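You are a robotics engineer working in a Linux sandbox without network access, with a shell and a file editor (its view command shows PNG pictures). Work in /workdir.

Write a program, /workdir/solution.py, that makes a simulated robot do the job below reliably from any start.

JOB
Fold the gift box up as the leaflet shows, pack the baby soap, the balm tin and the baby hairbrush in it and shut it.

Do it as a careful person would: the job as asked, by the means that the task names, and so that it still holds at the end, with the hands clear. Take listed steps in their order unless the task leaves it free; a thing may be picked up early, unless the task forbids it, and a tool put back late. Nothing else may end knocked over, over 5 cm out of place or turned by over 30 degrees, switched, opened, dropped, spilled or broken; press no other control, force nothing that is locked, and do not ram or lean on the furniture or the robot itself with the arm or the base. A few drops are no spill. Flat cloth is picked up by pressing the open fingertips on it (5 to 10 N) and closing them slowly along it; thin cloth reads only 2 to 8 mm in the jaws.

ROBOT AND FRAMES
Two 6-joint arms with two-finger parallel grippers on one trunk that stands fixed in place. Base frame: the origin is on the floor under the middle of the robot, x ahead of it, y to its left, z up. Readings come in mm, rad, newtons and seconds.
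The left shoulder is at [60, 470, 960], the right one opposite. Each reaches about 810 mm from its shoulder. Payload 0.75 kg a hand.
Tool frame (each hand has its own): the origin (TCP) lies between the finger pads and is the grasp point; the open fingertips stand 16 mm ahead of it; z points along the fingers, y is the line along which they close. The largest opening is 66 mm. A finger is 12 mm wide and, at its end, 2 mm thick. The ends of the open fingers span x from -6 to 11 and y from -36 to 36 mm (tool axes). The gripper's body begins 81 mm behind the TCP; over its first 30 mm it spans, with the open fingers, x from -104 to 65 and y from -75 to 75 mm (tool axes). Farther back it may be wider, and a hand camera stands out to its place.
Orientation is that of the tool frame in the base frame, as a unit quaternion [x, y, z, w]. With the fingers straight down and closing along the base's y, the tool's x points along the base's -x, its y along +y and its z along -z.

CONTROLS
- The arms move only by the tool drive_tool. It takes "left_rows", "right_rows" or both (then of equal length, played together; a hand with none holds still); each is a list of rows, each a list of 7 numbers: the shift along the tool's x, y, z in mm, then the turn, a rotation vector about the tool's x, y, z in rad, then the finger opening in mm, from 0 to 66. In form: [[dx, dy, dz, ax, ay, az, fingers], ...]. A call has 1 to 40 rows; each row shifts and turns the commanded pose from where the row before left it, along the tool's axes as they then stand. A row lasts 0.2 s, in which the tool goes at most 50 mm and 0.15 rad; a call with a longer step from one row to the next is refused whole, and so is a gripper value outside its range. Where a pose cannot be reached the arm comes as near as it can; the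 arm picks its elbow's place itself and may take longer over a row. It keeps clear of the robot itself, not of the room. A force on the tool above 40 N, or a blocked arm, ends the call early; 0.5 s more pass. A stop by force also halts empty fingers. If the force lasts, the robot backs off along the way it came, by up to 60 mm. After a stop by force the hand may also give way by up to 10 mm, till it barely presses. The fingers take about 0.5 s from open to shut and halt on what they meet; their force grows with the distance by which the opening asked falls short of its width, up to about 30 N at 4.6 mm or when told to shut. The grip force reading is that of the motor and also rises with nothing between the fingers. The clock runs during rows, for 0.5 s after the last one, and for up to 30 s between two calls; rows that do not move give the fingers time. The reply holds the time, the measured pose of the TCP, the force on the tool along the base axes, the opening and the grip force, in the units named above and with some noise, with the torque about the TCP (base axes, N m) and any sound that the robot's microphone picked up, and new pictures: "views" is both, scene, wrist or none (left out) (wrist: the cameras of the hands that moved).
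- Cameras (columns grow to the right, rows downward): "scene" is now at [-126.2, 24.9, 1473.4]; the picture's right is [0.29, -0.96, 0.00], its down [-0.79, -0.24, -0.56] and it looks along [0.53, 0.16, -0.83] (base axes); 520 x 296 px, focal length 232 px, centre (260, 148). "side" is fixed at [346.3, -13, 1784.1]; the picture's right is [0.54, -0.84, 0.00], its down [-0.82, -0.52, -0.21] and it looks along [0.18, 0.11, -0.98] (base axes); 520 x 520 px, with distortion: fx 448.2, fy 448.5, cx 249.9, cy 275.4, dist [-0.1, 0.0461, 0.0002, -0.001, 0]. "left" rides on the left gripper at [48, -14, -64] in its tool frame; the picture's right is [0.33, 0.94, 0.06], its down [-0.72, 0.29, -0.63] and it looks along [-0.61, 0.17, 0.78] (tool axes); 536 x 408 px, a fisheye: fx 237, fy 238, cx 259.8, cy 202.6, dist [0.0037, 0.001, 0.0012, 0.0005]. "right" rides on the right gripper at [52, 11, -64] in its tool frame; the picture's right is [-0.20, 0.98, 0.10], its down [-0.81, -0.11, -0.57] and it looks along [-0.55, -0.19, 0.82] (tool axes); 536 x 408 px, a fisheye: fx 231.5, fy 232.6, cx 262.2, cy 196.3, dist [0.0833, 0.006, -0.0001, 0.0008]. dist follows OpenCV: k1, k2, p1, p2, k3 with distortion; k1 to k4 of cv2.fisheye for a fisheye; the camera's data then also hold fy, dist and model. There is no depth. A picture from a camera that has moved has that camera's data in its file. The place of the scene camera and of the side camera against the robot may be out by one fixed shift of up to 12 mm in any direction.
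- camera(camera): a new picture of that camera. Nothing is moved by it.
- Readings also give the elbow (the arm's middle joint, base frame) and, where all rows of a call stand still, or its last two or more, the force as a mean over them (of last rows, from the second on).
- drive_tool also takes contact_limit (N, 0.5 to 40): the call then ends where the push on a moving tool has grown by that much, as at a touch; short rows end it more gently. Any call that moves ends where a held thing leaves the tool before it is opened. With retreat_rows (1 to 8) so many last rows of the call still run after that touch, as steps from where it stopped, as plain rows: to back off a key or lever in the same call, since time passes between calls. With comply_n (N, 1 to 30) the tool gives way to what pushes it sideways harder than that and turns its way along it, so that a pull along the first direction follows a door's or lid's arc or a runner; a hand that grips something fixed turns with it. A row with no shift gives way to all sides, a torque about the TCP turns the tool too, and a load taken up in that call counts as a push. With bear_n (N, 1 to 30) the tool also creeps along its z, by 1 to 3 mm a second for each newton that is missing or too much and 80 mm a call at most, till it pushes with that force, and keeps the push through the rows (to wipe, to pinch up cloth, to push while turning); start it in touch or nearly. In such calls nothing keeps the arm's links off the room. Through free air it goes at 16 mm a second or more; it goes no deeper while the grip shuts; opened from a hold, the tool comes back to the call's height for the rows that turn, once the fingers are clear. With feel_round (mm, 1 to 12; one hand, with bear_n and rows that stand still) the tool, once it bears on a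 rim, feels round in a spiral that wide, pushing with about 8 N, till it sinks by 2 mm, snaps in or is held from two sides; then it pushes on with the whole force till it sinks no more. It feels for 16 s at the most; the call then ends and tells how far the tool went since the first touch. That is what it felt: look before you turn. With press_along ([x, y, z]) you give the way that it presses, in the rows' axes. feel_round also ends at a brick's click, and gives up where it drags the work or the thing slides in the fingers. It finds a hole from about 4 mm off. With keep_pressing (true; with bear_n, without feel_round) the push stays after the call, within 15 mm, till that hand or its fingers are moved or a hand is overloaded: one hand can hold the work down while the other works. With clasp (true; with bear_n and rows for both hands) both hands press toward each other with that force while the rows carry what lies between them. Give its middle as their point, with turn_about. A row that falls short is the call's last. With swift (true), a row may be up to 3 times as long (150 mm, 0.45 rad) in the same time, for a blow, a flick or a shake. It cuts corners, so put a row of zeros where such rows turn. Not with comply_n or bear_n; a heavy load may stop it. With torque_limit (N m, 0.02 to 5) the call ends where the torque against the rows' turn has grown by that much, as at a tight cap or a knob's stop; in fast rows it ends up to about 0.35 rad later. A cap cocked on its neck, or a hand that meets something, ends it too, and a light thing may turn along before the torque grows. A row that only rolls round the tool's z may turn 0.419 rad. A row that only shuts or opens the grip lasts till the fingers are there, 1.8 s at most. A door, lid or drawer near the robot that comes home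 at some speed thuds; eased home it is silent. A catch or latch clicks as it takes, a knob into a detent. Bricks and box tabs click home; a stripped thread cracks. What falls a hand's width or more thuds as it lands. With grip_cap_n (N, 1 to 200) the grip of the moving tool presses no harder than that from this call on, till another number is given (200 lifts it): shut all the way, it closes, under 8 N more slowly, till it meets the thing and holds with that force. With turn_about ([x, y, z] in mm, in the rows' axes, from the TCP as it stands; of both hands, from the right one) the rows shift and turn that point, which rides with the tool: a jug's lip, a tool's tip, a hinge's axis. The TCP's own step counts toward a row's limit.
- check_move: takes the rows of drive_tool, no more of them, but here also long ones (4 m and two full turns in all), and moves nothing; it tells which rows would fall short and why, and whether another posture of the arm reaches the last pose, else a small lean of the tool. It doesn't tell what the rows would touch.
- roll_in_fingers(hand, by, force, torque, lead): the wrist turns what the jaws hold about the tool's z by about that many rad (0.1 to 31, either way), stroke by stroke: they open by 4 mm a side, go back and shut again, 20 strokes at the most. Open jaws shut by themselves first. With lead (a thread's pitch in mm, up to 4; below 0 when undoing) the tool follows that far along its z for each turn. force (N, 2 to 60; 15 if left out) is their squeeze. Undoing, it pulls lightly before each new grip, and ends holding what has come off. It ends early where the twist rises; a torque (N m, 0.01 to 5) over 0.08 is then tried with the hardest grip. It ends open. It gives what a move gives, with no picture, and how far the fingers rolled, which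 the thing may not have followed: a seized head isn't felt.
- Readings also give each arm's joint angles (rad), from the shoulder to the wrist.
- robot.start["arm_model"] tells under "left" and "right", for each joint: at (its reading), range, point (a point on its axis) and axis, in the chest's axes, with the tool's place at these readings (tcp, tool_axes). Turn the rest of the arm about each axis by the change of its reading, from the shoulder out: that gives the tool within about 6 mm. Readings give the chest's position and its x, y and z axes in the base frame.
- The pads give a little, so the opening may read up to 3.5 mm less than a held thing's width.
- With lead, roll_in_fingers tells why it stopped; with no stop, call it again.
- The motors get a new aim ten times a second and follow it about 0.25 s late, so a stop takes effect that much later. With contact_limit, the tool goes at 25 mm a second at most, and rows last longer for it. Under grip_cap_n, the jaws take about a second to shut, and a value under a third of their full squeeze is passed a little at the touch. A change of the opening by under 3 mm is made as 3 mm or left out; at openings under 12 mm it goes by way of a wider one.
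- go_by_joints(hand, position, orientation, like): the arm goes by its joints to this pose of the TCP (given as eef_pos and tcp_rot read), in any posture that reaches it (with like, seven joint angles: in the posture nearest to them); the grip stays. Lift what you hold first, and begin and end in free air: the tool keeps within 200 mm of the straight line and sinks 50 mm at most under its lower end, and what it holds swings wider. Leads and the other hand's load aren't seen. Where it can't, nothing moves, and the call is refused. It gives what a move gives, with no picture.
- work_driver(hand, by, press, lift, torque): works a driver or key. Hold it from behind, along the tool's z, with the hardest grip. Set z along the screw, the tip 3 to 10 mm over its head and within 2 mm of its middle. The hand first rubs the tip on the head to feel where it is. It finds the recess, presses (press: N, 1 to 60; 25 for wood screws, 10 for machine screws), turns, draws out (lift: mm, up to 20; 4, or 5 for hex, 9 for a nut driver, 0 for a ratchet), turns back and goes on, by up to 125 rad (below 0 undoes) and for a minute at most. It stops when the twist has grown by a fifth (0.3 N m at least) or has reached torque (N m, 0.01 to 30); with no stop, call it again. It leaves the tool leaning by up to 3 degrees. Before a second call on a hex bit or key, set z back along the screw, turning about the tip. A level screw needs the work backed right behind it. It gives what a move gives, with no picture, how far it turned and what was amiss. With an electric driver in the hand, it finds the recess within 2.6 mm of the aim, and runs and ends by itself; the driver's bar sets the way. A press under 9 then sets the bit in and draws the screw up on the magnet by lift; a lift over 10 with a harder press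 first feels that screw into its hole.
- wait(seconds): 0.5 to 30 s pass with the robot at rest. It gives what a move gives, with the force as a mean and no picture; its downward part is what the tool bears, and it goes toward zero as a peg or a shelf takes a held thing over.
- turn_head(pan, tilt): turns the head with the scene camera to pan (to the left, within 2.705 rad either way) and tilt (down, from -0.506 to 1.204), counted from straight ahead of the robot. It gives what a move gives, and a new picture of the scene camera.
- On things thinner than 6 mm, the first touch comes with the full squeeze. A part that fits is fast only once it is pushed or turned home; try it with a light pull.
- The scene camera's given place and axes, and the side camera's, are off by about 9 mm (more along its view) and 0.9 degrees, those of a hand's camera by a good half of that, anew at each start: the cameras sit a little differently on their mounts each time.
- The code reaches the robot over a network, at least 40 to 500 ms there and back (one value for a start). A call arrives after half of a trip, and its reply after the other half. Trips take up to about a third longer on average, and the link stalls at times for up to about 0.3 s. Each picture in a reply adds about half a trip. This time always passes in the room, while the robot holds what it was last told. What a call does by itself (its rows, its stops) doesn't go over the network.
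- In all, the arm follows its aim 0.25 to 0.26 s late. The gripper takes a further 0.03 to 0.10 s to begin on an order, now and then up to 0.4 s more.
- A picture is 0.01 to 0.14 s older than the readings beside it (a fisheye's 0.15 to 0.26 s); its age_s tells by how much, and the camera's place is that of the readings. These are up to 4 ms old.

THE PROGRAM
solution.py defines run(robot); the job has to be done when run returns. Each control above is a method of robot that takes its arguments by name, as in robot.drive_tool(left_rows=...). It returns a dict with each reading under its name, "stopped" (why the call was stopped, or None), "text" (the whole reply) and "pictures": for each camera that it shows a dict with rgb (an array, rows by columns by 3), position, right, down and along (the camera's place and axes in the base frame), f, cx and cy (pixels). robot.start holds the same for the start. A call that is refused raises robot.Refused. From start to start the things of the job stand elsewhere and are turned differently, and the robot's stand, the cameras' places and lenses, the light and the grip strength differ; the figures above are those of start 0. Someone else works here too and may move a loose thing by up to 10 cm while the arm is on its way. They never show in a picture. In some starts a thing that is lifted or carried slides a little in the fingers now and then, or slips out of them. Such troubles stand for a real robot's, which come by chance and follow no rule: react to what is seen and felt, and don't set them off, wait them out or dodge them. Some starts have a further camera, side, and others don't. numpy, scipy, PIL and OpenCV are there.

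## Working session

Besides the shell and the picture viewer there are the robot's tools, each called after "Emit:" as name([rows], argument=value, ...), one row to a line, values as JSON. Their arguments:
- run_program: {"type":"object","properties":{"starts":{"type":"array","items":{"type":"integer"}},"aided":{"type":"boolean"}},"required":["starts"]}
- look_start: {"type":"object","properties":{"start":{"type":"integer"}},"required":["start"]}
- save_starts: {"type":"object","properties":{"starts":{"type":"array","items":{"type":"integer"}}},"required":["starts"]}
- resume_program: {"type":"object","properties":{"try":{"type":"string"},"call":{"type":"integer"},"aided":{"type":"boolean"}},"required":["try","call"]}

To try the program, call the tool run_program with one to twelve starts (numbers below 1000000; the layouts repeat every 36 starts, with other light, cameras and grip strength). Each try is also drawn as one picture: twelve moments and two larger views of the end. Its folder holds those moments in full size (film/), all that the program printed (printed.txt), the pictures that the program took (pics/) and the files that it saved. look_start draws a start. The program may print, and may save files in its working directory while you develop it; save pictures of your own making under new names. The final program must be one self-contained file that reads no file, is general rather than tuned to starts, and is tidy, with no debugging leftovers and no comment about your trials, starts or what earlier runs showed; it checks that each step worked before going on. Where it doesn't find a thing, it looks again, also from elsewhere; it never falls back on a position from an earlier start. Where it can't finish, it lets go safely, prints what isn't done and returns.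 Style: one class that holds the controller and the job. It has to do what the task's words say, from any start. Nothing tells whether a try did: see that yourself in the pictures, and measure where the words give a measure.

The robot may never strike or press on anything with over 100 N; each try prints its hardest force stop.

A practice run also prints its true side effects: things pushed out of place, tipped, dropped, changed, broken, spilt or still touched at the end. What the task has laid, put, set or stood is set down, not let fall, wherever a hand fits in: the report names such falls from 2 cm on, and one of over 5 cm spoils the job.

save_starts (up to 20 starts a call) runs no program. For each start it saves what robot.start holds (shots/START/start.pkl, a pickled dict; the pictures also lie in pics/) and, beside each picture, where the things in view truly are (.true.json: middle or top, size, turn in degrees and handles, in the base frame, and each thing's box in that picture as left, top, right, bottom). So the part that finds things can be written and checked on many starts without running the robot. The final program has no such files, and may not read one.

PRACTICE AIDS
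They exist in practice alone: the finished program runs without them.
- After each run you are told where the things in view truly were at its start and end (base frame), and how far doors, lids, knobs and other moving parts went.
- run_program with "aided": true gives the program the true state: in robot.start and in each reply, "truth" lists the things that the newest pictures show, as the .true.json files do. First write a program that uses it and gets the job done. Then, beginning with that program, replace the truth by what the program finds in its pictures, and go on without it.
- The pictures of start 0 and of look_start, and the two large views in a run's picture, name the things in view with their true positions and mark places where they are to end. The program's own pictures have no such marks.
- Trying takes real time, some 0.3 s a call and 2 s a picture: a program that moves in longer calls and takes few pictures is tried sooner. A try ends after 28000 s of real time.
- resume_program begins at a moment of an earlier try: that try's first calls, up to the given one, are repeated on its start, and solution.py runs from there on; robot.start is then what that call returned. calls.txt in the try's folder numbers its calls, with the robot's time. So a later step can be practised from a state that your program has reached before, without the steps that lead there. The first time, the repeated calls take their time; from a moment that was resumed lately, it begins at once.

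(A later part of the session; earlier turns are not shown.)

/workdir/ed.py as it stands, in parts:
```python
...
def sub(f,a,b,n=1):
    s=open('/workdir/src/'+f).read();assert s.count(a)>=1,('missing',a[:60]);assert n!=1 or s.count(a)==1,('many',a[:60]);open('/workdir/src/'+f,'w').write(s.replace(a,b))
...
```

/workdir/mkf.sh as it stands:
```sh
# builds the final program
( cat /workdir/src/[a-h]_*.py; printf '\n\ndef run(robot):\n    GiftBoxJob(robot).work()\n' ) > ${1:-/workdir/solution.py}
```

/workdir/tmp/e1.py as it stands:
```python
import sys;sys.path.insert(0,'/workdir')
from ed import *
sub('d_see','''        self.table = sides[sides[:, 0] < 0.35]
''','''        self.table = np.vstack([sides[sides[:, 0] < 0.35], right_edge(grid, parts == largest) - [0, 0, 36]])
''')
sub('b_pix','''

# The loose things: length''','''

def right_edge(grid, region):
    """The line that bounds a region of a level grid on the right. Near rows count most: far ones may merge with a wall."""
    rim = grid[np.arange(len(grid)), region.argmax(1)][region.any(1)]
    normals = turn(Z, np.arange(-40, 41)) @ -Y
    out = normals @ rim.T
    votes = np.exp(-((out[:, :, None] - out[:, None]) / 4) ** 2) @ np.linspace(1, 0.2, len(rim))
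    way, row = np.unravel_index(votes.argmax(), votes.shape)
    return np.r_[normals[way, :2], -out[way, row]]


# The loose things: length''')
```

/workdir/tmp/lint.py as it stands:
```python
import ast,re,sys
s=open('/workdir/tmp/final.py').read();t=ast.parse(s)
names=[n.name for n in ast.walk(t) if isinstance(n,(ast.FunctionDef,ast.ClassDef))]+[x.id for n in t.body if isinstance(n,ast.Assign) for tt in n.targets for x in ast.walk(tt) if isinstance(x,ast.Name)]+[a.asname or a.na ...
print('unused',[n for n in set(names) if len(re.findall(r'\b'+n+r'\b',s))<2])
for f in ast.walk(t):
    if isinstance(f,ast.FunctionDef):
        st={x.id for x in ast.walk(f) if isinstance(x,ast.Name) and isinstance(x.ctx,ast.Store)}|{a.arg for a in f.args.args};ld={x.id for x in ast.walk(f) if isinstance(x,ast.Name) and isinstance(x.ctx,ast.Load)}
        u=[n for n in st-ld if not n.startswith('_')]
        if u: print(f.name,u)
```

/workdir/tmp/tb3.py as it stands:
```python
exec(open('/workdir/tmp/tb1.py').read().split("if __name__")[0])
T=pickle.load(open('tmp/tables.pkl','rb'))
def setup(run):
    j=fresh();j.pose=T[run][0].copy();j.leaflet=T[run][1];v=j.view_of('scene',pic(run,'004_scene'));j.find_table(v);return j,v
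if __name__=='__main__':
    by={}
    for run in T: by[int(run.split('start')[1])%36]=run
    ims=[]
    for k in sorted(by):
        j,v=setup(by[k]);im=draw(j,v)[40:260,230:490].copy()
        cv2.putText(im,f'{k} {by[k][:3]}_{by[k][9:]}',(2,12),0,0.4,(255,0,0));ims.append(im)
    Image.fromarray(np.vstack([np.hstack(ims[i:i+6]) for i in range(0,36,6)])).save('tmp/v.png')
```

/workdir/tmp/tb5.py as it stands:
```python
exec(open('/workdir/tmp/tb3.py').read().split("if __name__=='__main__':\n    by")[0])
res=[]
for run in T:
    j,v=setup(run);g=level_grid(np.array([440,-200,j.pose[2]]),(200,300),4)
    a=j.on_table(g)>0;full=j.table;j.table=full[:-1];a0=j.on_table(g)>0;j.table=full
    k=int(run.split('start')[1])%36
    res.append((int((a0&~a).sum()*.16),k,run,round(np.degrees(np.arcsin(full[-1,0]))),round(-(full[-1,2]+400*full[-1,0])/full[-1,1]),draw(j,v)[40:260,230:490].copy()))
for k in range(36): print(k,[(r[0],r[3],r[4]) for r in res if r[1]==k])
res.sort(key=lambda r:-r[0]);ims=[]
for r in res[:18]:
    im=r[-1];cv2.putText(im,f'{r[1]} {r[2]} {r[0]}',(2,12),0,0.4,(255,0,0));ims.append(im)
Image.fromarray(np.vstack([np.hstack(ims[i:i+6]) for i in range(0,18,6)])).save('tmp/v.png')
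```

View /workdir/tmp/v.png

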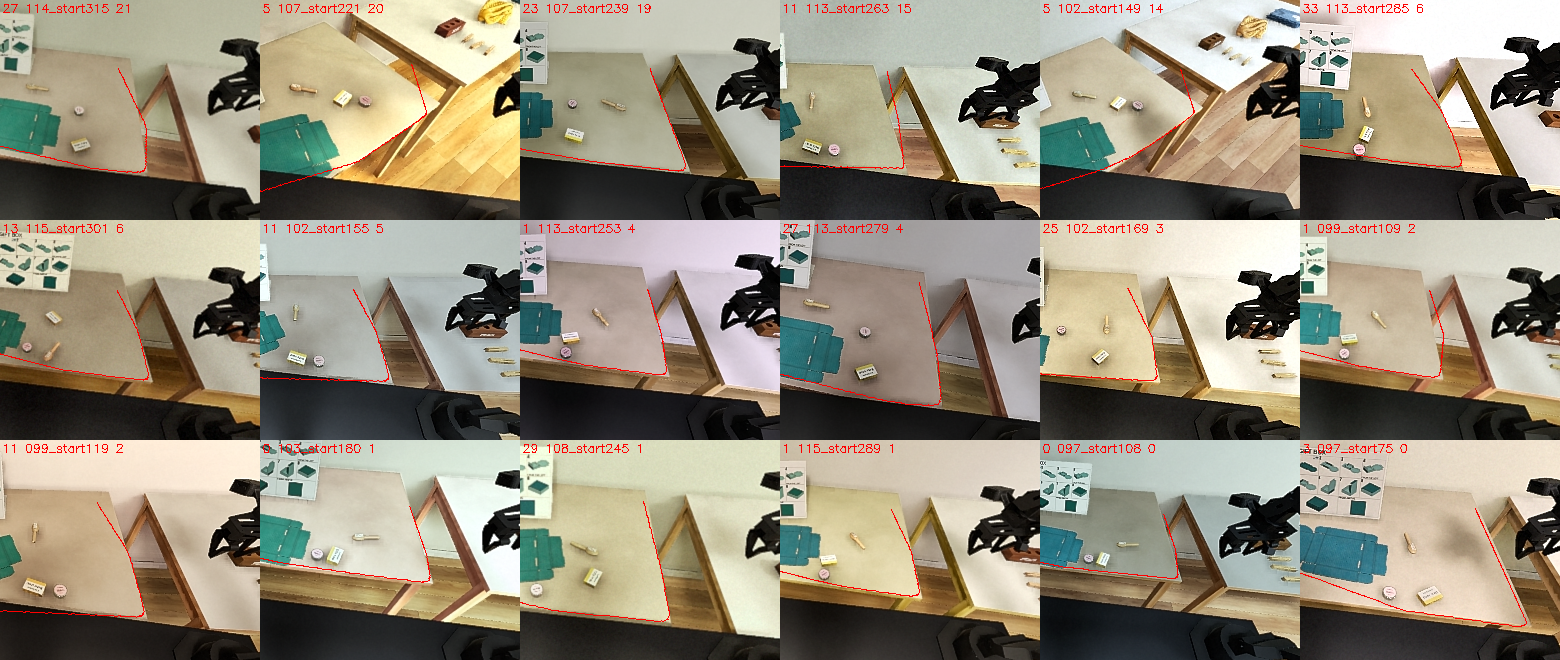

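```bash
cd /workdir; export OMP_NUM_THREADS=1; sed -i "s/'d_see'/'d_see.py'/; s/'b_pix'/'b_pix.py'/" tmp/e1.py; python tmp/e1.py; sh mk2.sh x.py; python tmp/tb5.py
```

```text
0 [(24, -5, -450), (9, -6, -449), (8, 0, -468), (5, -7, -479), (42, -1, -448), (12, 2, -461), (12, 2, -461)]
1 [(108, -3, -402), (24, -4, -426), (5, -2, -397)]
2 [(19, 2, -339), (24, 0, -336), (27, 3, -337), (13, 3, -357), (39, 0, -360), (27, 0, -356)]
3 [(0, 0, -628), (0, 0, -628), (0, -1, -609)]
4 [(17, -2, -458), (12, -2, -475), (4, -2, -499)]
5 [(55, -40, -290), (62, -40, -314), (139, -40, -269), (35, -40, -287)]
6 [(0, -3, -551), (0, -4, -519), (0, -5, -555)]
7 [(58, -10, -476), (58, -10, -476), (5, -10, -453)]
8 [(4, 5, -344), (10, 7, -327), (305, 7, -340), (308, 7, -341)]
9 [(0, 0, -636), (0, 0, -636), (0, 6, -618)]
10 [(4, -5, -500), (20, -5, -463), (7, -5, -472)]
11 [(14, 4, -341), (8, 4, -355), (124, 5, -326), (7, 5, -364)]
12 [(16, -3, -400), (3, -3, -416)]
13 [(160, -1, -440), (84, -1, -468), (69, -1, -460), (2, -1, -428), (5, -2, -429)]
14 [(0, -2, -515), (0, -3, -516), (0, -4, -522), (0, -5, -545)]
15 [(12, 6, -303), (39, 5, -306), (13, 7, -293)]
16 [(0, -1, -525), (8, -2, -496)]
17 [(4, -9, -469)]
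18 [(7, -11, -383), (31, -6, -359)]
19 [(11, -8, -457)]
20 [(11, 0, -404), (25, 0, -372)]
21 [(3, 1, -337)]
22 [(48, -2, -478), (17, 0, -468)]
23 [(15, 3, -460)]
24 [(5, 2, -441)]
25 [(9, 2, -324), (20, 3, -296), (11, -1, -336), (15, 6, -337)]
26 [(0, -8, -529), (0, -7, -524)]
27 [(10, -6, -405), (9, -7, -393), (46, -5, -403), (47, -5, -406)]
28 [(25, -1, -378), (370, 2, -348), (21, 1, -361)]
29 [(12, 0, -344)]
30 [(15, -6, -380)]
31 [(9, 3, -374), (7, 2, -351), (16, 2, -340), (23, 4, -328)]
32 [(0, 6, -608)]
33 [(93, 1, -476), (13, 7, -450)]
34 [(8, 6, -422), (12, 7, -452), (56, 10, -446)]
35 [(10, 4, -489)]
```

View /workdir/tmp/v.png

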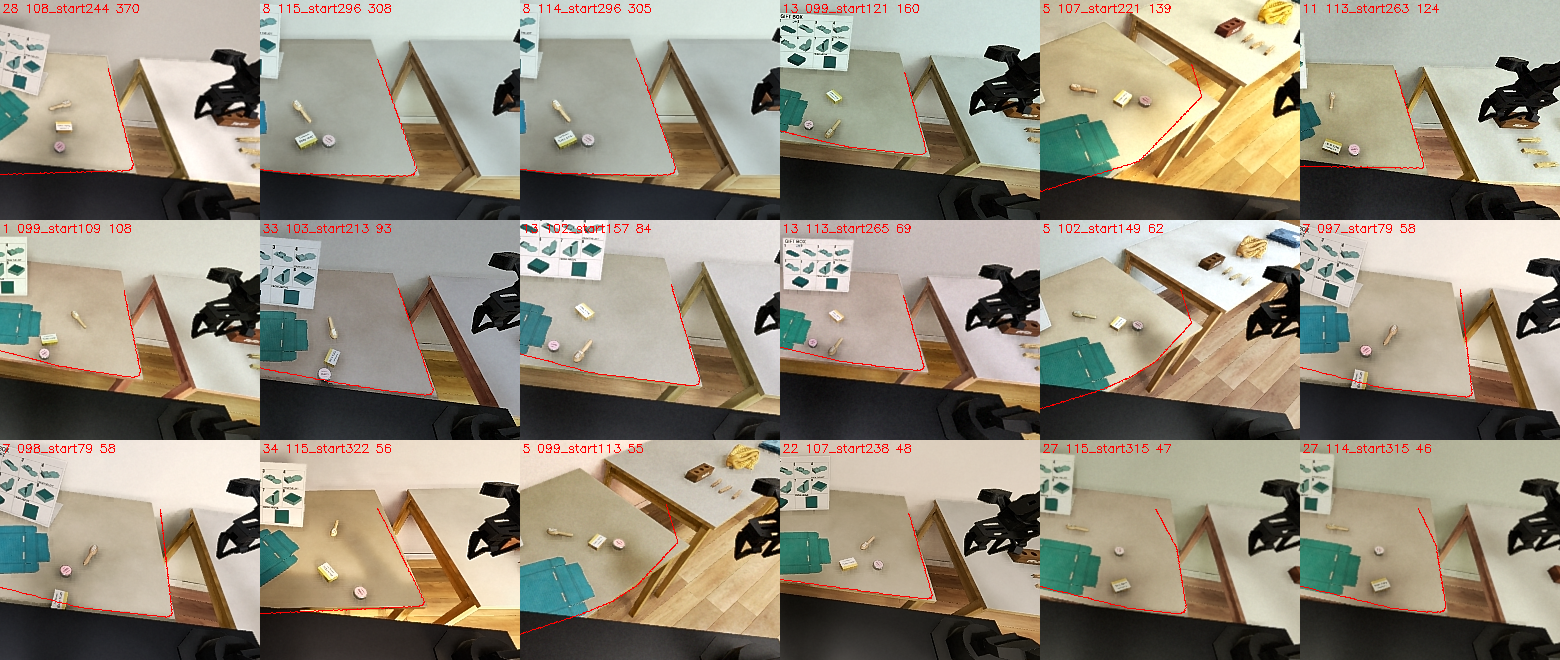

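```bash
cd /workdir; export OMP_NUM_THREADS=1; cat > tmp/e1.py <<'E'
import sys;sys.path.insert(0,'/workdir')
from ed import *
sub('d_see.py','''        self.table = np.vstack([sides[sides[:, 0] < 0.35], right_edge(grid, parts == largest) - [0, 0, 36]])
''','''        sides = sides[(sides[:, 0] < 0.35) | (sides[:, 1] < -0.7)]
        self.table = np.vstack([sides, right_edge(grid, parts == largest) - [0, 0, 36]])
''')
sub('b_pix.py','np.arange(-40, 41)','np.arange(-60, 61)')
E
python tmp/e1.py; sh mk2.sh x.py; sed -i 's/^res.sort(key=lambda r:-r\[0\])/res.sort(key=lambda r:-r[0]-1000*(r[1] in (5,2)))/' tmp/tb5.py; python tmp/tb5.py | head -12
```

```text
0 [(18, -5, -450), (9, -6, -449), (5, 0, -468), (5, -7, -479), (28, -1, -448), (12, 2, -461), (12, 2, -461)]
1 [(76, -3, -402), (20, -4, -426), (5, -2, -397)]
2 [(19, 2, -339), (24, 0, -336), (27, 3, -337), (13, 3, -357), (39, 0, -360), (27, 0, -356)]
3 [(0, 0, -628), (0, 0, -628), (0, -1, -609)]
4 [(17, -2, -458), (12, -2, -475), (4, -2, -499)]
5 [(19, -48, -291), (15, -50, -316), (16, -49, -298), (20, -49, -278)]
6 [(0, -3, -551), (0, -4, -519), (0, -5, -555)]
7 [(58, -10, -476), (58, -10, -476), (5, -10, -453)]
8 [(4, 5, -344), (10, 7, -327), (282, 7, -340), (284, 7, -341)]
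9 [(0, 0, -636), (0, 0, -636), (0, 6, -618)]
10 [(4, -5, -500), (20, -5, -463), (7, -5, -472)]
11 [(14, 4, -341), (8, 4, -355), (65, 5, -326), (7, 5, -364)]Traceback (most recent call last):
  File "/workdir/tmp/tb5.py", line 8, in <module>
    for k in range(36): print(k,[(r[0],r[3],r[4]) for r in res if r[1]==k])
                        ~~~~~^^^^^^^^^^^^^^^^^^^^^^^^^^^^^^^^^^^^^^^^^^^^^^
  File "<string>", line 2202, in print
BrokenPipeError: [Errno 32] Broken pipe
Exception ignored on flushing sys.stdout:
BrokenPipeError: [Errno 32] Broken pipe
```

View /workdir/tmp/v.png

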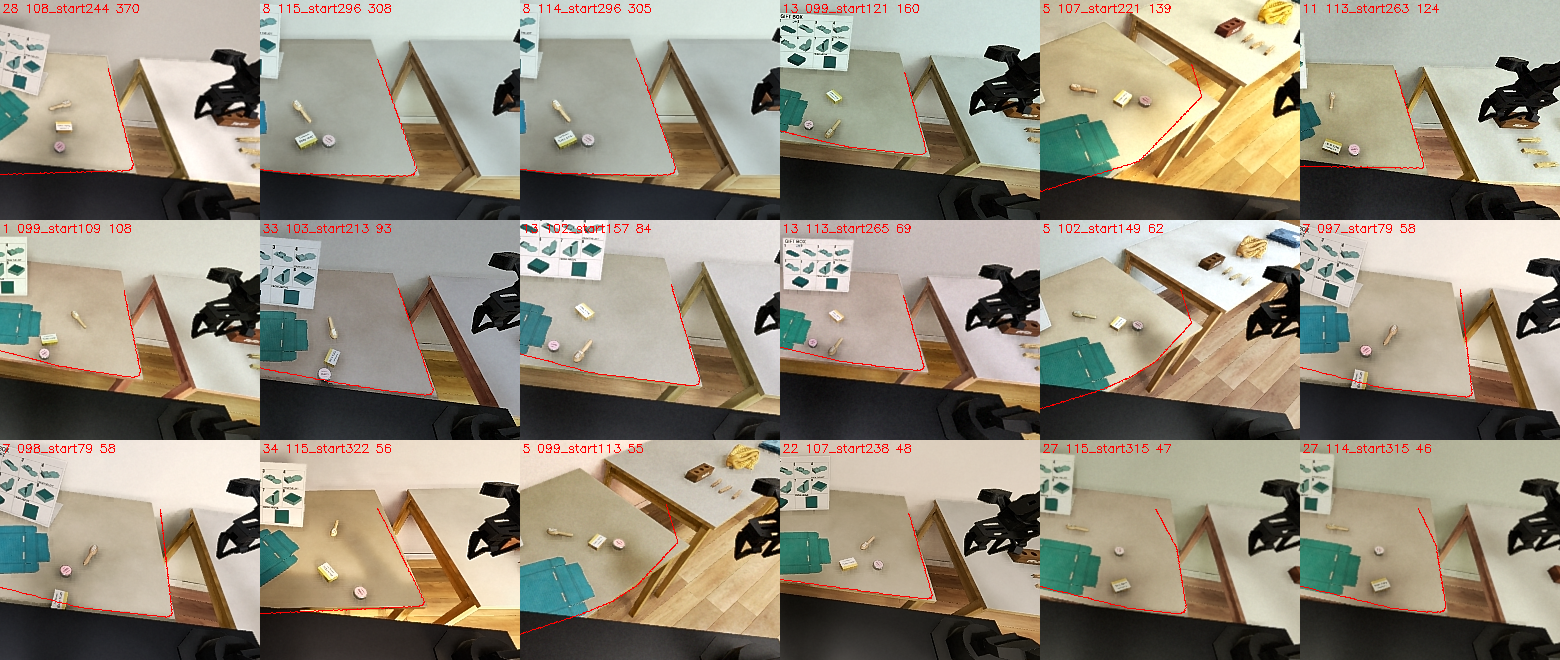

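```bash
cd /workdir; export OMP_NUM_THREADS=1; python tmp/tb5.py > /dev/null
```

```text
(no output)
```

View /workdir/tmp/v.png

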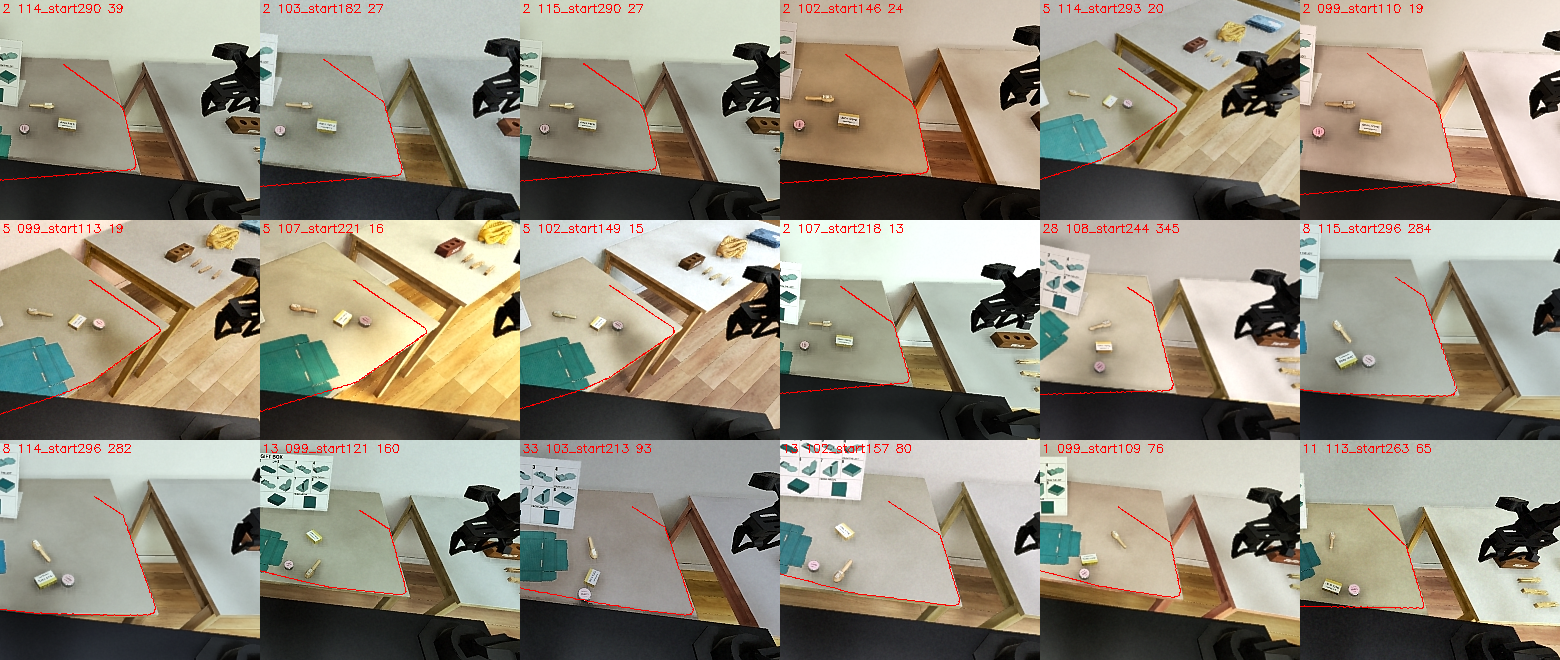

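```bash
cd /workdir; for d in runs/115_start*; do [ $d = runs/115_start296 ] && continue; echo "== $d $(wc -l < $d/calls.txt)"; grep -n "Setback\|   ! \|Giving" $d/out.txt | grep -v "click" | cut -c1-150 | head -12; done
```

```text
== runs/115_start288 1231
== runs/115_start289 1160
37:   ! 648 row 5 (right hand): the held thing left the tool
== runs/115_start290 1199
20:   ! 284 row 3 (right hand): 46 N 
21:284 right side 2 right: Setback: stopped in row 3 (right hand): the force on the tool passed its limit at 46 N 
40:   ! 688 row 3 (right hand): the held thing left the tool
42:715 roll the inner wall in 4 right: Setback: a finger is caught
43:Setback: a finger is caught
44:Setback: a finger is caught
== runs/115_start292 1121
35:   ! 613 row 4 (right hand): the held thing left the tool
== runs/115_start298 1199
17:   ! 219 row 7 (right hand): 43 N 
18:219 right side 14 right: Setback: stopped in row 7 (right hand): the force on the tool passed its limit at 43 N 
21:   ! 263 row 4 (right hand): 46 N 
22:263 right side 14 right: Setback: stopped in row 4 (right hand): the force on the tool passed its limit at 46 N 
== runs/115_start299 1256
47:   ! 742 row 2 (right hand): the held thing left the tool
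== runs/115_start301 1306
24:   ! 347 row 2 (right hand): 40 N 
25:347 right side 2 right: Setback: stopped in row 2 (right hand): the force on the tool passed its limit at 40 N 
43:   ! 742 row 4 (right hand): the held thing left the tool
== runs/115_start313 1134
== runs/115_start315 1288
38:   ! 788 row 3 (right hand): the held thing left the tool
== runs/115_start316 1296
== runs/115_start322 1200
13:   ! 118 row 5 (right hand): the held thing left the tool
14:Setback: stopped in row 5 (right hand): the held thing left the tool; the commanded pose is now the measured one
44:   ! 704 row 3 (right hand): the held thing left the tool
45:   ! 707 row 5 (right hand): the held thing left the tool
```

```bash
cd /workdir; cat src/c_ctrl.py src/f_slide.py
```

```text
class GiftBoxJob:
    """The controller of the two arms, and the job."""

    def __init__(self, robot):
        self.robot, self.reading = robot, robot.start
        self.offsets = {arm: np.zeros(6) for arm in ARMS}     # true joint angles less the read ones
        self.shift = {arm: np.zeros(3) for arm in ARMS}       # true place of the arm less the stated one
        self.lag = {arm: LAG.copy() for arm in ARMS}
        self.lag_doubt = {arm: np.diag(LAG_SPREAD ** 2) for arm in ARMS}
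        self.grip = {arm: float(np.clip(self.reading[arm + "_grip_width"], 0, 66)) for arm in ARMS}
        self.aim, self.push, self.trim, self.sense, self.command = {}, {}, {}, {}, {}
        for arm in ARMS:
            self.take_over(arm)
        self.lens, self.bracket, self.blind = {}, {}, {}
        self.mount = {name: np.zeros(6) for name in (*ARMS, "scene")}     # how each camera is off its stated pose
        self.pose = np.array([0, 0, PLATE_TOP - 95, 0])       # the box: x, y, z and yaw in rad, until it is seen
        self.margin = 50.0                                    # kept from everything until the arms are calibrated
        self.shyness = 0.0                                    # kept from the robot itself, more after it has balked
        self.snags = {arm: [] for arm in ARMS}                # postures in which the present step was stopped
        self.angles = {name: 0.0 for name in PANELS}
        self.tries = Counter()
        self.bent = Counter()                                 # the farthest that the jaws have felt each hinge go
        self.clicks = 0                                       # of tabs, since the front wall was last seen open
        self.things, self.packed, self.carrying = {}, set(), None
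        self.leaflet, self.table = np.zeros((0, 3)), None

    # ---- Where the arms are

    def joints(self, arm):
        return np.delete(np.array(self.reading[arm + "_joint angles"], float), 2)

    def take_over(self, arm):
        """Go on from where the arm is measured to be."""
        self.aim[arm], self.push[arm] = self.joints(arm), ZERO
        self.trim[arm], self.sense[arm] = np.zeros(6), np.zeros(6)
        self.forget_lag(arm, np.r_[:6, 18:24])
        self.command[arm] = forward(arm, self.aim[arm] + self.lead(arm))[:2]

    def forget_lag(self, arm, terms):
        doubt = self.lag_doubt[arm]
        self.lag[arm][terms] = doubt[terms] = doubt[:, terms] = 0
        doubt[terms, terms] = LAG_SPREAD[terms] ** 2

    def lead(self, arm):
        return lag_terms(arm, self.aim[arm], self.sense[arm]) @ self.lag[arm]

    def learn_lag(self, arm):
        """A Kalman step on how far the joints, at rest in free air, are from their aim."""
        terms, doubt = lag_terms(arm, self.aim[arm], self.sense[arm]), self.lag_doubt[arm]
        noise = 0.001 + LAG[12:18] * (1 - abs(self.sense[arm]))
        gain = doubt @ terms.T @ np.linalg.inv(terms @ doubt @ terms.T + np.diag(noise ** 2))
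        self.lag[arm] += gain @ (self.aim[arm] + self.trim[arm] - self.joints(arm))
        self.lag_doubt[arm] = doubt - gain @ terms @ doubt

    def fingertips(self, arm, q=None):
        """The true place of the fingertips and the true tool axes, now or at read joint angles q."""
        tcp, rot, _, _ = forward(arm, (self.joints(arm) if q is None else q) + self.offsets[arm])
        return tcp + rot @ TIP + self.shift[arm], rot

    def solve(self, arm, tip, rot):
        return inverse(arm, tip - rot @ TIP - self.shift[arm], rot) - self.offsets[arm]

    def in_room(self, way):
        rot = spin(Z, self.pose[3])
        return Way(self.pose[:3] + rot @ way.tip, rot @ way.rot, way.grip, rot @ way.push)

    def in_box(self, point):
        return (point - self.pose[:3]) @ spin(Z, self.pose[3])

    def tip_in_box(self, arm):
        return self.in_box(self.fingertips(arm)[0])

    # ---- Driving the soft joints

    def drive(self, steps, **options):
        """Play steps (joint angles, opening, push, trim), leading each joint by its load and its friction."""
        first, count = 0, max(len(s) for s in steps.values()) + 2     # the last rows stand still
        while first < count:
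            rows = {arm + "_rows": [self.row(arm, *s[min(i, len(s) - 1)]) for i in range(first, min(count, first + 40))]
                    for arm, s in steps.items()}
            self.reading = self.robot.drive_tool(**rows, **options)
            stop, short = self.reading["stopped"] or "", "out of reach" in self.reading["text"]
            self.clicks += sum(heard.count("click") for heard in re.findall(r"heard:.*", self.reading["text"]))
            self.shyness = min(self.shyness + 6 * short, 18)
            for arm in steps if short or stop and "left the tool" not in stop else ():
                self.snags[arm].append(self.joints(arm))
            if stop:                                          # a stop relaxes both arms
                steps = {arm: steps.get(arm, [self.step(arm)]) for arm in ARMS}
            for arm in steps if stop or short else ():
                self.take_over(arm)
            if short or stop and (self.carrying or "left the tool" not in stop):
                raise Setback(stop or "a pose was out of reach")
            first = min(first + int(row[1]), count - 2) if (row := re.search(r"row (\d+)", stop)) else first + 40

    def step(self, arm):
        return self.aim[arm], self.grip[arm], self.push[arm], self.trim[arm]

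    def row(self, arm, q, grip, push, trim):
        tcp, rot, places, axes = forward(arm, q)
        load = np.cross(axes, tcp + rot @ TIP - places) @ push / STIFFNESS
        stuck = self.sense[arm] * (push[2] > -8)              # under a firm press, friction lasts only as long as motion
        self.sense[arm] = np.clip(stuck + (q - self.aim[arm]) / 0.0015, -1, 1)
        if push[2] < -8:
            self.sense[arm][1:3] = np.maximum(self.sense[arm][1:3], 0)
        self.aim[arm], self.grip[arm], self.push[arm], self.trim[arm] = q, grip, push, trim
        tcp, rot, _, _ = forward(arm, q + load + trim + self.lead(arm))
        place, axes = self.command[arm]
        step, twist = (tcp - place) @ axes, rotvec(axes.T @ rot)
        step, twist = step / max(1, np.linalg.norm(step) / 49.5), twist / max(1, np.linalg.norm(twist) / 0.149)
        self.command[arm] = place + axes @ step, axes @ Rotation.from_rotvec(twist).as_matrix()
        return [*map(float, step), *map(float, twist), float(np.clip(grip, 0, 66))]

    def move(self, ways, pace=25.0, keep_trim=False, **options):
        """Take one hand, or both in step, in straight lines through ways given in the box frame."""
        last = {arm: Way(*self.fingertips(arm, self.aim[arm]), push=self.push[arm]) for arm in ways}
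        steps = {arm: [] for arm in ways}
        for goals in zip(*ways.values()):
            goals = dict(zip(ways, map(self.in_room, goals)))
            twists = {arm: rotvec(last[arm].rot.T @ way.rot) for arm, way in goals.items()}
            count = int(np.ceil(max(max(np.linalg.norm(way.tip - last[arm].tip) / pace, np.linalg.norm(twists[arm]) / 0.08,
                                        np.linalg.norm(way.push - last[arm].push) / 4, 1) for arm, way in goals.items())))
            for (arm, way), t in product(goals.items(), np.arange(1, count + 1) / count):
                tip, rot, _, push = last[arm]
                q = self.solve(arm, tip + t * (way.tip - tip), rot @ Rotation.from_rotvec(t * twists[arm]).as_matrix())
                steps[arm].append((q, way.grip, push + t * (way.push - push)))
            last = goals
        for arm, path in steps.items():
            fade = np.linspace(1, float(keep_trim), len(path) + 1)[1:]
            steps[arm] = [(*step, share * self.trim[arm]) for step, share in zip(path, fade)]
        self.drive(steps, **options)

    def miss(self, arm):
        """From where the fingertips are meant to be to where they are, along the box's axes."""
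        return (self.fingertips(arm)[0] - self.fingertips(arm, self.aim[arm])[0]) @ spin(Z, self.pose[3])

    def settle(self, arm, within=1.2, tries=3):
        """In free air: learn how the joints lag, and make up for it."""
        for left in range(tries, -1, -1):
            self.learn_lag(arm)
            if not left or np.linalg.norm(self.miss(arm)) < within:
                return
            lag = self.aim[arm] - self.joints(arm)
            self.sense[arm] = np.where(abs(lag) > 0.001, np.sign(lag), self.sense[arm])
            self.drive({arm: [self.step(arm)]})

    def track(self, arm, ways, pace=5.0):
        """Follow ways against a load that is not known well, trimming the joints by their lag after each."""
        for way in ways:
            self.move({arm: [way]}, pace, keep_trim=True)
            self.trim[arm] = np.clip(self.trim[arm] + 0.7 * (self.aim[arm] - self.joints(arm)), -0.05, 0.05)

    def check_free(self, arm):
        if np.linalg.norm(self.reading[arm + "_force"]) > 23:
            raise Setback("the card jams")

    # ---- Choosing postures and routes

    def clearance(self, arm, q, grip, panels, touching=True):
        """Room between each ball of an arm and the table, the robot's plate, the leaflet, loose things and these panels."""
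        balls = arm_balls(arm, q + self.offsets[arm], grip) + self.shift[arm]
        as_robot_sees = arm_balls(arm, q) - [self.shyness, 0, self.shyness + 12]      # open, and pressing down
        room = np.minimum(plate_distance(balls), plate_distance(as_robot_sees))
        loose = self.things.values() if self.packed < set(SIZES) else ()
        clutter = np.vstack([self.leaflet, *map(outline_of, loose)])
        room = np.minimum(room, cKDTree(clutter).query(balls, distance_upper_bound=90 + self.margin)[0])
        frames = panel_frames(self.pose, self.angles)
        table = balls[..., 2] - self.pose[2] - RADII
        card = card_distance(balls, {name: frames[name] for name in panels}) - RADII
        if touching:
            table[..., :FINGER_BALLS] += 30
            card[..., :FINGER_BALLS] = 3 * card[..., :FINGER_BALLS] + 6
        return np.minimum(room - RADII, np.minimum(table, card)) - self.margin

    def standing(self, but=()):
        """The panels that are off the table, but for these and what hangs on them."""
        frames, names, skipped = panel_frames(self.pose, self.angles), [], set(but)
        for name, panel in PANELS.items():
            if panel.parent in skipped:
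                skipped.add(name)
            if name not in skipped and frames[name][0][2, 2] < 0.99:
                names.append(name)
        return names

    def rate(self, arm, options, panels):
        """(cost, option, joint angles) for those options (own cost, ways, details) that an arm can do, best first."""
        if not options:
            return []
        rot = spin(Z, self.pose[3])
        tips = np.array([[way.tip for way in option[1]] for option in options]) @ rot.T + self.pose[:3]
        q = self.solve(arm, tips, rot @ np.array([[way.rot for way in option[1]] for option in options]))
        spare = np.minimum(q - JOINT_LOW, JOINT_HIGH - q).min((1, 2))
        able = np.flatnonzero((spare > 0) & (abs(np.diff(q, axis=1)).max((1, 2), initial=0) < 2))
        if not len(able):
            return []
        room = self.clearance(arm, q[able], [[way.grip for way in options[i][1]] for i in able], panels).min((1, 2))
        costs = np.array([options[i][0] for i in able]) + crowding(room) + 40 * np.maximum(0.15 - spare[able], 0)
        for count, snag in enumerate(self.snags[arm], 1):
            costs += 3 * count * np.exp(-((q[able] - snag) ** 2).sum(-1).min(1) / 0.25 ** 2)
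        return [(costs[i], options[able[i]], q[able[i]]) for i in np.argsort(costs) if np.isfinite(costs[i])]

    def choose(self, options, panels=(), arms=ARMS):
        """The best (cost, arm, option) for a step that one hand does alone."""
        best = [(cost, arm, option) for arm in arms for cost, option, _ in self.rate(arm, options, panels)[:1]]
        if not best:
            raise Setback("out of reach")
        return min(best, key=lambda b: b[0])

    def side_axes(self, side):
        """The way up a side wall that is propped from within, and the way in from its face."""
        rot = turn(PANELS[side].axis, min(self.angles[side], 85))
        return rot @ unit(PANELS[side].hinge), rot @ Z

    def borne(self, spot):
        """Whether the table is under a spot of the box, so that it can be pressed."""
        return self.on_table(self.pose[:3] + spin(Z, self.pose[3]) @ spot) > 8

    def holds(self, arm, spots, propped=None):
        """Options for pressing shut fingers on one of these spots, moved over to prop a side wall if one is named."""
        options = []
        ends = np.transpose([unit(PANELS[ear].hinge) * (self.angles[ear] > 50) for ear in EARS.get(propped, ())])
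        for spot in spots:
            heading = bearing(np.r_[spot, 0] - self.in_box(SHOULDER[arm]))
            rots = turn(Z, heading) @ HOLD_TURNS
            for rot, cost in zip(rots, HOLD_COSTS + digging(rots)):
                tip, inward = np.array([*spot, CARD / 2 + overhang(rot)]), ZERO
                if propped:
                    up, inward = self.side_axes(propped)
                    section = tip + finger_section(rot, up, WALL - tip[2]) - PANELS[propped].hinge
                    corner = section[(section @ inward).argmin()]
                    tip[0] -= (corner @ inward - CARD / 2) / inward[0]
                    if abs(tip[0]) > 78 or abs(corner[1]) > 78 or (section @ ends).max() > 80:
                        continue
                    cost += 1.5 * max(0, 58 - abs(tip[0]))    # a flank that slopes over the wall bears on its edge
                options.append((cost, [Way(tip + 70 * Z + 18 * inward, rot), Way(tip, rot)], None))
        return [option for option in options if self.borne(option[1][1].tip)]

    def pair(self, options, moving, helps, propped=None):
        """The best (cost, working arm, its option, the other's ways) for a step that needs both hands."""
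        best, in_way = (np.inf,), [name for name in self.standing() if name != propped]
        for arm in ARMS:
            works = self.rate(arm, options, self.standing(but=moving))
            holds = works and self.rate(OTHER[arm], helps(OTHER[arm]), in_way)
            if not holds:
                continue
            hold_costs = np.array([hold[0] for hold in holds])
            hold_balls = arm_balls(OTHER[arm], np.array([hold[2][1] for hold in holds])).reshape(-1, 3)
            for cost, option, q in works[:30]:
                if cost + hold_costs[0] >= best[0]:
                    break
                gaps = (cdist(hold_balls, arm_balls(arm, q).reshape(-1, 3)) - np.tile(RADII, len(q))).min(1)
                apart = (gaps.reshape(-1, len(RADII)) - RADII).min(1)
                total = cost + hold_costs + crowding(1.5 * apart - 9 - self.shyness)
                if total.min() < best[0]:
                    best = total.min(), arm, option, holds[total.argmin()][1][1]
        if np.isinf(best[0]):
            raise Setback("out of reach")
        return best

    def route(self, arm, stops):
        path, last = [], self.aim[arm]
        for q in stops:
            tcp, rot, _, _ = forward(arm, np.linspace(last, q, 11))
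            fastest = max(np.linalg.norm(np.diff(tcp, axis=0), axis=1).max() / 40,
                          np.linalg.norm(rotvec(np.swapaxes(rot[:-1], 1, 2) @ rot[1:]), axis=1).max() / 0.135)
            path += list(np.linspace(last, q, int(max(10 * fastest, abs(q - last).max() / 0.2)) + 2)[1:])
            last = q

    def travel(self, arm, goal, grip=None):
        """Go through free air to joint angles, over the top or by the parking place where the direct way is tight."""
        grip = self.grip[arm] if grip is None else grip
        other = arm_balls(OTHER[arm], self.joints(OTHER[arm]))

        def raised(q, by):
            return q - [0, by, 0, 0, 0, 0]

        def room(path):
            grips = np.full(len(path), max(grip, self.grip[arm]))
            apart = (np.linalg.norm(arm_balls(arm, path)[:, :, None] - other, axis=-1) - RADII).min(-1) - RADII
            return np.minimum(self.clearance(arm, path, grips, self.standing(), touching=False), apart).min(1)

        routes = [[goal]] + [[raised(self.aim[arm], by), *via, raised(goal, by), goal]
                             for via in ([], [PARKED]) for by in (0.15, 0.3, 0.5)] + [[PARKED, goal]]
        paths = [self.route(arm, stops) for stops in routes]
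        enough = min(35, room(np.array([self.aim[arm], goal])).min() - 3)
        path = max(paths, key=lambda p: min(room(p).min(), enough) - 0.01 * len(p))
        self.drive({arm: [(q, grip, ZERO, np.zeros(6)) for q in path]}, grip_cap_n=GENTLE if self.carrying else FIRM)

    def reach(self, arm, way):
        way = self.in_room(way)
        self.forget_lag(arm, np.r_[18:24])
        self.travel(arm, self.solve(arm, way.tip, way.rot), way.grip)
        self.settle(arm, within=6)

    def parked(self, arm):
        return abs(self.aim[arm] - PARKED).max() < 0.05

    def park(self, arm):
        if not self.parked(arm):
            self.travel(arm, PARKED)

    def park_both(self):
        for arm in sorted(ARMS, key=lambda arm: -self.fingertips(arm)[0][2]):
            self.park(arm)

    # ---- Sliding the box over the table

    def plan_stroke(self, arm, spots, step):
        """The best (cost, ways) to press on one of these spots (cost, x, y) and take it through a step of the box's pose."""
        shift, options = step[:3] @ spin(Z, self.pose[3]), []
        for own, *spot in spots:
            stretch = np.linalg.norm(spot - self.in_box(SHOULDER[arm])[:2])
            force = np.interp(stretch, (230, 450), (12, 19))  # an arm is stiffer when drawn in
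            for cost, (above, down), _ in self.holds(arm, [spot]):
                tips = [spin(Z, t * step[3]) @ down.tip + t * shift for t in np.linspace(0, 1, 4)]
                pushes = force * (0.5 * unit(np.gradient(tips, axis=0)) - Z)
                if self.borne(tips[-1]):
                    ways = [Way(tip, down.rot, 0.0, push) for tip, push in zip(tips, pushes)]
                    options.append((own + cost, [above, *ways], None))
        rated = self.rate(arm, options, self.standing())
        return (rated[0][0], rated[0][1][1]) if rated else (np.inf, None)

    def plan_slide(self, gap):
        """Strokes that take the box some of the way: of both hands, which can turn it too, or of one."""
        flat, ahead, plans = set(PANELS) - set(self.standing()), unit(gap[:3]) @ spin(Z, self.pose[3]), []
        ends = {arm: [(n + abs(x) / 50, x, y) for n, (name, y) in enumerate(STROKE_SPOTS[arm]) if name in flat
                      for x in (-50, 0, 50)] for arm in ARMS}
        spots = [np.array([x, y - BALANCE, 0]) for x in (-65, -30, 0, 30, 65)
                 for y in (-55, -20, 15, 50, 68, 116, 170, 230) if y < 90 or "lid" in flat]
        middle = [(abs(np.cross(ahead, spot)[2]) / 8 + np.linalg.norm(spot) / 60 + max(0, -ahead @ spot) / 10,
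                   spot[0], spot[1] + BALANCE) for spot in spots]
        for share in (1, 0.7, 0.4):
            both = {arm: self.plan_stroke(arm, ends[arm], share * gap) for arm in ARMS}
            alone = [{arm: self.plan_stroke(arm, middle, share * gap * [1, 1, 0, 0])} for arm in ARMS]
            for own, strokes in [(0, both)] + [(1 + 60 * abs(gap[3]), strokes) for strokes in alone]:
                plans.append((own + 25 * (1 - share) + max(cost for cost, _ in strokes.values()), strokes))
        cost, strokes = min(plans, key=lambda plan: plan[0])
        if np.isinf(cost):
            raise Setback("the box is out of reach")
        return {arm: ways for arm, (_, ways) in strokes.items()}

    def stroke(self, gap):
        strokes = self.plan_slide(gap)
        for arm, ways in strokes.items():
            higher = self.hold_down(arm, ways[:2], -ways[1].push[2])
            strokes[arm] = [shifted(way, higher) for way in ways[1:]]
        self.move({arm: ways[:1] for arm, ways in strokes.items()})
        self.move(strokes, pace=6)
        self.withdraw(*strokes)

    def plan_tow(self, gap, sink):
        """A hand that takes the tray by a wall through a step of its pose, and down by an angle."""
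        shift, options = np.r_[gap[:3] @ spin(Z, self.pose[3]), gap[3]], []
        for share in (1,) if sink else (1, 0.7, 0.4):
            frames = [panel_frames(t * shift, {"floor": self.angles["floor"] - t * sink})["floor"]
                      for t in np.linspace(0, share, 5)]
            for (x, y, heading, most), sway, roll in product(WALL_GRASPS, np.linspace(-1, 1, 7), (90, -90)):
                ways = [Way(at + axes @ [x, y, 33], axes @ pointing(heading, 0, sway * most, roll)) for axes, at in frames]
                ends = [[shifted(ways[k], by * frames[k][0][:, 2])._replace(grip=32.0) for by in (0, 45)] for k in (0, -1)]
                cost = 25 * (1 - share) + abs(x) / 30 + 8 * (1 + ways[2].rot[2, 2])
                options.append((cost, ends[0][::-1] + ways + ends[1], None))
        return self.choose(options)

    def tow(self, plan, *_):
        """Take a finished wall between the fingers, and the box along."""
        _, arm, (_, (above, around, *ways, _, away), _) = plan
        self.park(OTHER[arm])
        self.reach(arm, above)
        self.settle(arm, within=2.5)
        self.move({arm: [around]}, pace=15)
        self.shut_on(arm, around, 12)
        self.move({arm: [way._replace(push=-2 * Z) for way in ways]}, pace=8)
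        self.move({arm: [self.here(arm)._replace(grip=away.grip)] * 3 + [away]}, pace=15, grip_cap_n=FIRM)

    def shove(self, gap):
        if self.rolled():
            gap = np.r_[gap[:3], np.clip(gap[3], -0.5, 0.5)]
            self.tow(self.plan_tow(gap, 0))
            self.pose = self.pose + gap / 2                   # until it is seen
        else:
            self.stroke(gap)

    def slide_box(self, goal, *loose):
        for within in range(12, 40, 4):
            self.clear_way(np.linspace(self.pose, goal, 6))
            self.park_both()
            self.attempt(self.shove, (goal - self.pose) * [1, 1, 0, 1])
            view = self.head_view()
            self.find_box(view, *ROUGH_GUESSES.get(loose, ()))
            self.find_things(view)
            if np.linalg.norm((goal - self.pose) * [1, 1, 0, 150]) < within:
                return
        raise Setback("the box does not slide as it should")

    def berths(self):
        """Poses in which the box lies safely on the table, clear of the leaflet, and how far from handy each is."""
        yaws = np.radians(range(-30, 46, 15))
        poses = np.array(list(product(range(340, 501, 15), range(-160, 161, 20), [self.pose[2]], yaws)))
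        turns = np.swapaxes(spin(Z, poses[:, 3]), 1, 2)
        footing = self.on_table(poses[:, None, :3] + np.array(list(product((-80, 80), (-60, 250), [0]))) @ turns).min(1)
        outline = poses[:, None, :3] + edge_points(edge_ends(np.zeros(4), self.angles))[::7] @ turns
        room = cKDTree(self.leaflet).query(outline, distance_upper_bound=60)[0].min(1)
        costs = np.hypot((poses[:, 0] - 408 - 100 * poses[:, 3]) / 20, (poses[:, 1] - 20) / 35) + 6 * abs(poses[:, 3])
        costs += np.maximum(10 - footing, 0) / 3 + np.maximum(50 - room, 0) / 15 + np.maximum(390 - poses[:, 0], 0) / 12
        able = (footing > -25) & (room > 12)
        return poses[able], costs[able]

    def cost_at(self, pose, step):
        """How hard a step would be with the box in a pose and nothing loose round it."""
        here, things = self.pose, self.things
        self.pose, self.things = pose, {}
        try:
            return step.plan(*step.details)[0]
        except Setback:
            return np.inf
        finally:
            self.pose, self.things = here, things

    def bring_within_reach(self, step):
        """Slide the box where a step is much easier there than here."""
        poses, costs = self.berths()
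        best, goal = self.cost_at(self.pose, step) - 14, None
        costs = costs + np.linalg.norm((poses - self.pose) * [1, 1, 0, 200], axis=1) / 40
        for k in np.argsort(costs)[:400]:
            if costs[k] + 4 >= best:
                break
            if (cost := costs[k] + self.cost_at(poses[k], step)) < best:
                best, goal = cost, poses[k]
        if goal is not None:
            loose = ["floor"] * bool(self.tipped())
            self.slide_box(goal, *loose)
            self.look(*loose)
            if loose and not self.tipped():
                raise Setback("the tray has rocked down")
```

```bash
cd /workdir; export OMP_NUM_THREADS=1; sh mkf.sh tmp/final.py; python tmp/lint.py; sh mkf.sh; cp -r src src_run116; wc solution.py; tail -5 solution.py
```

```text
unused ['__init__', 'run']
  2129  15055 119441 solution.py
            self.attempt(self.park, arm)


def run(robot):
    GiftBoxJob(robot).work()
```

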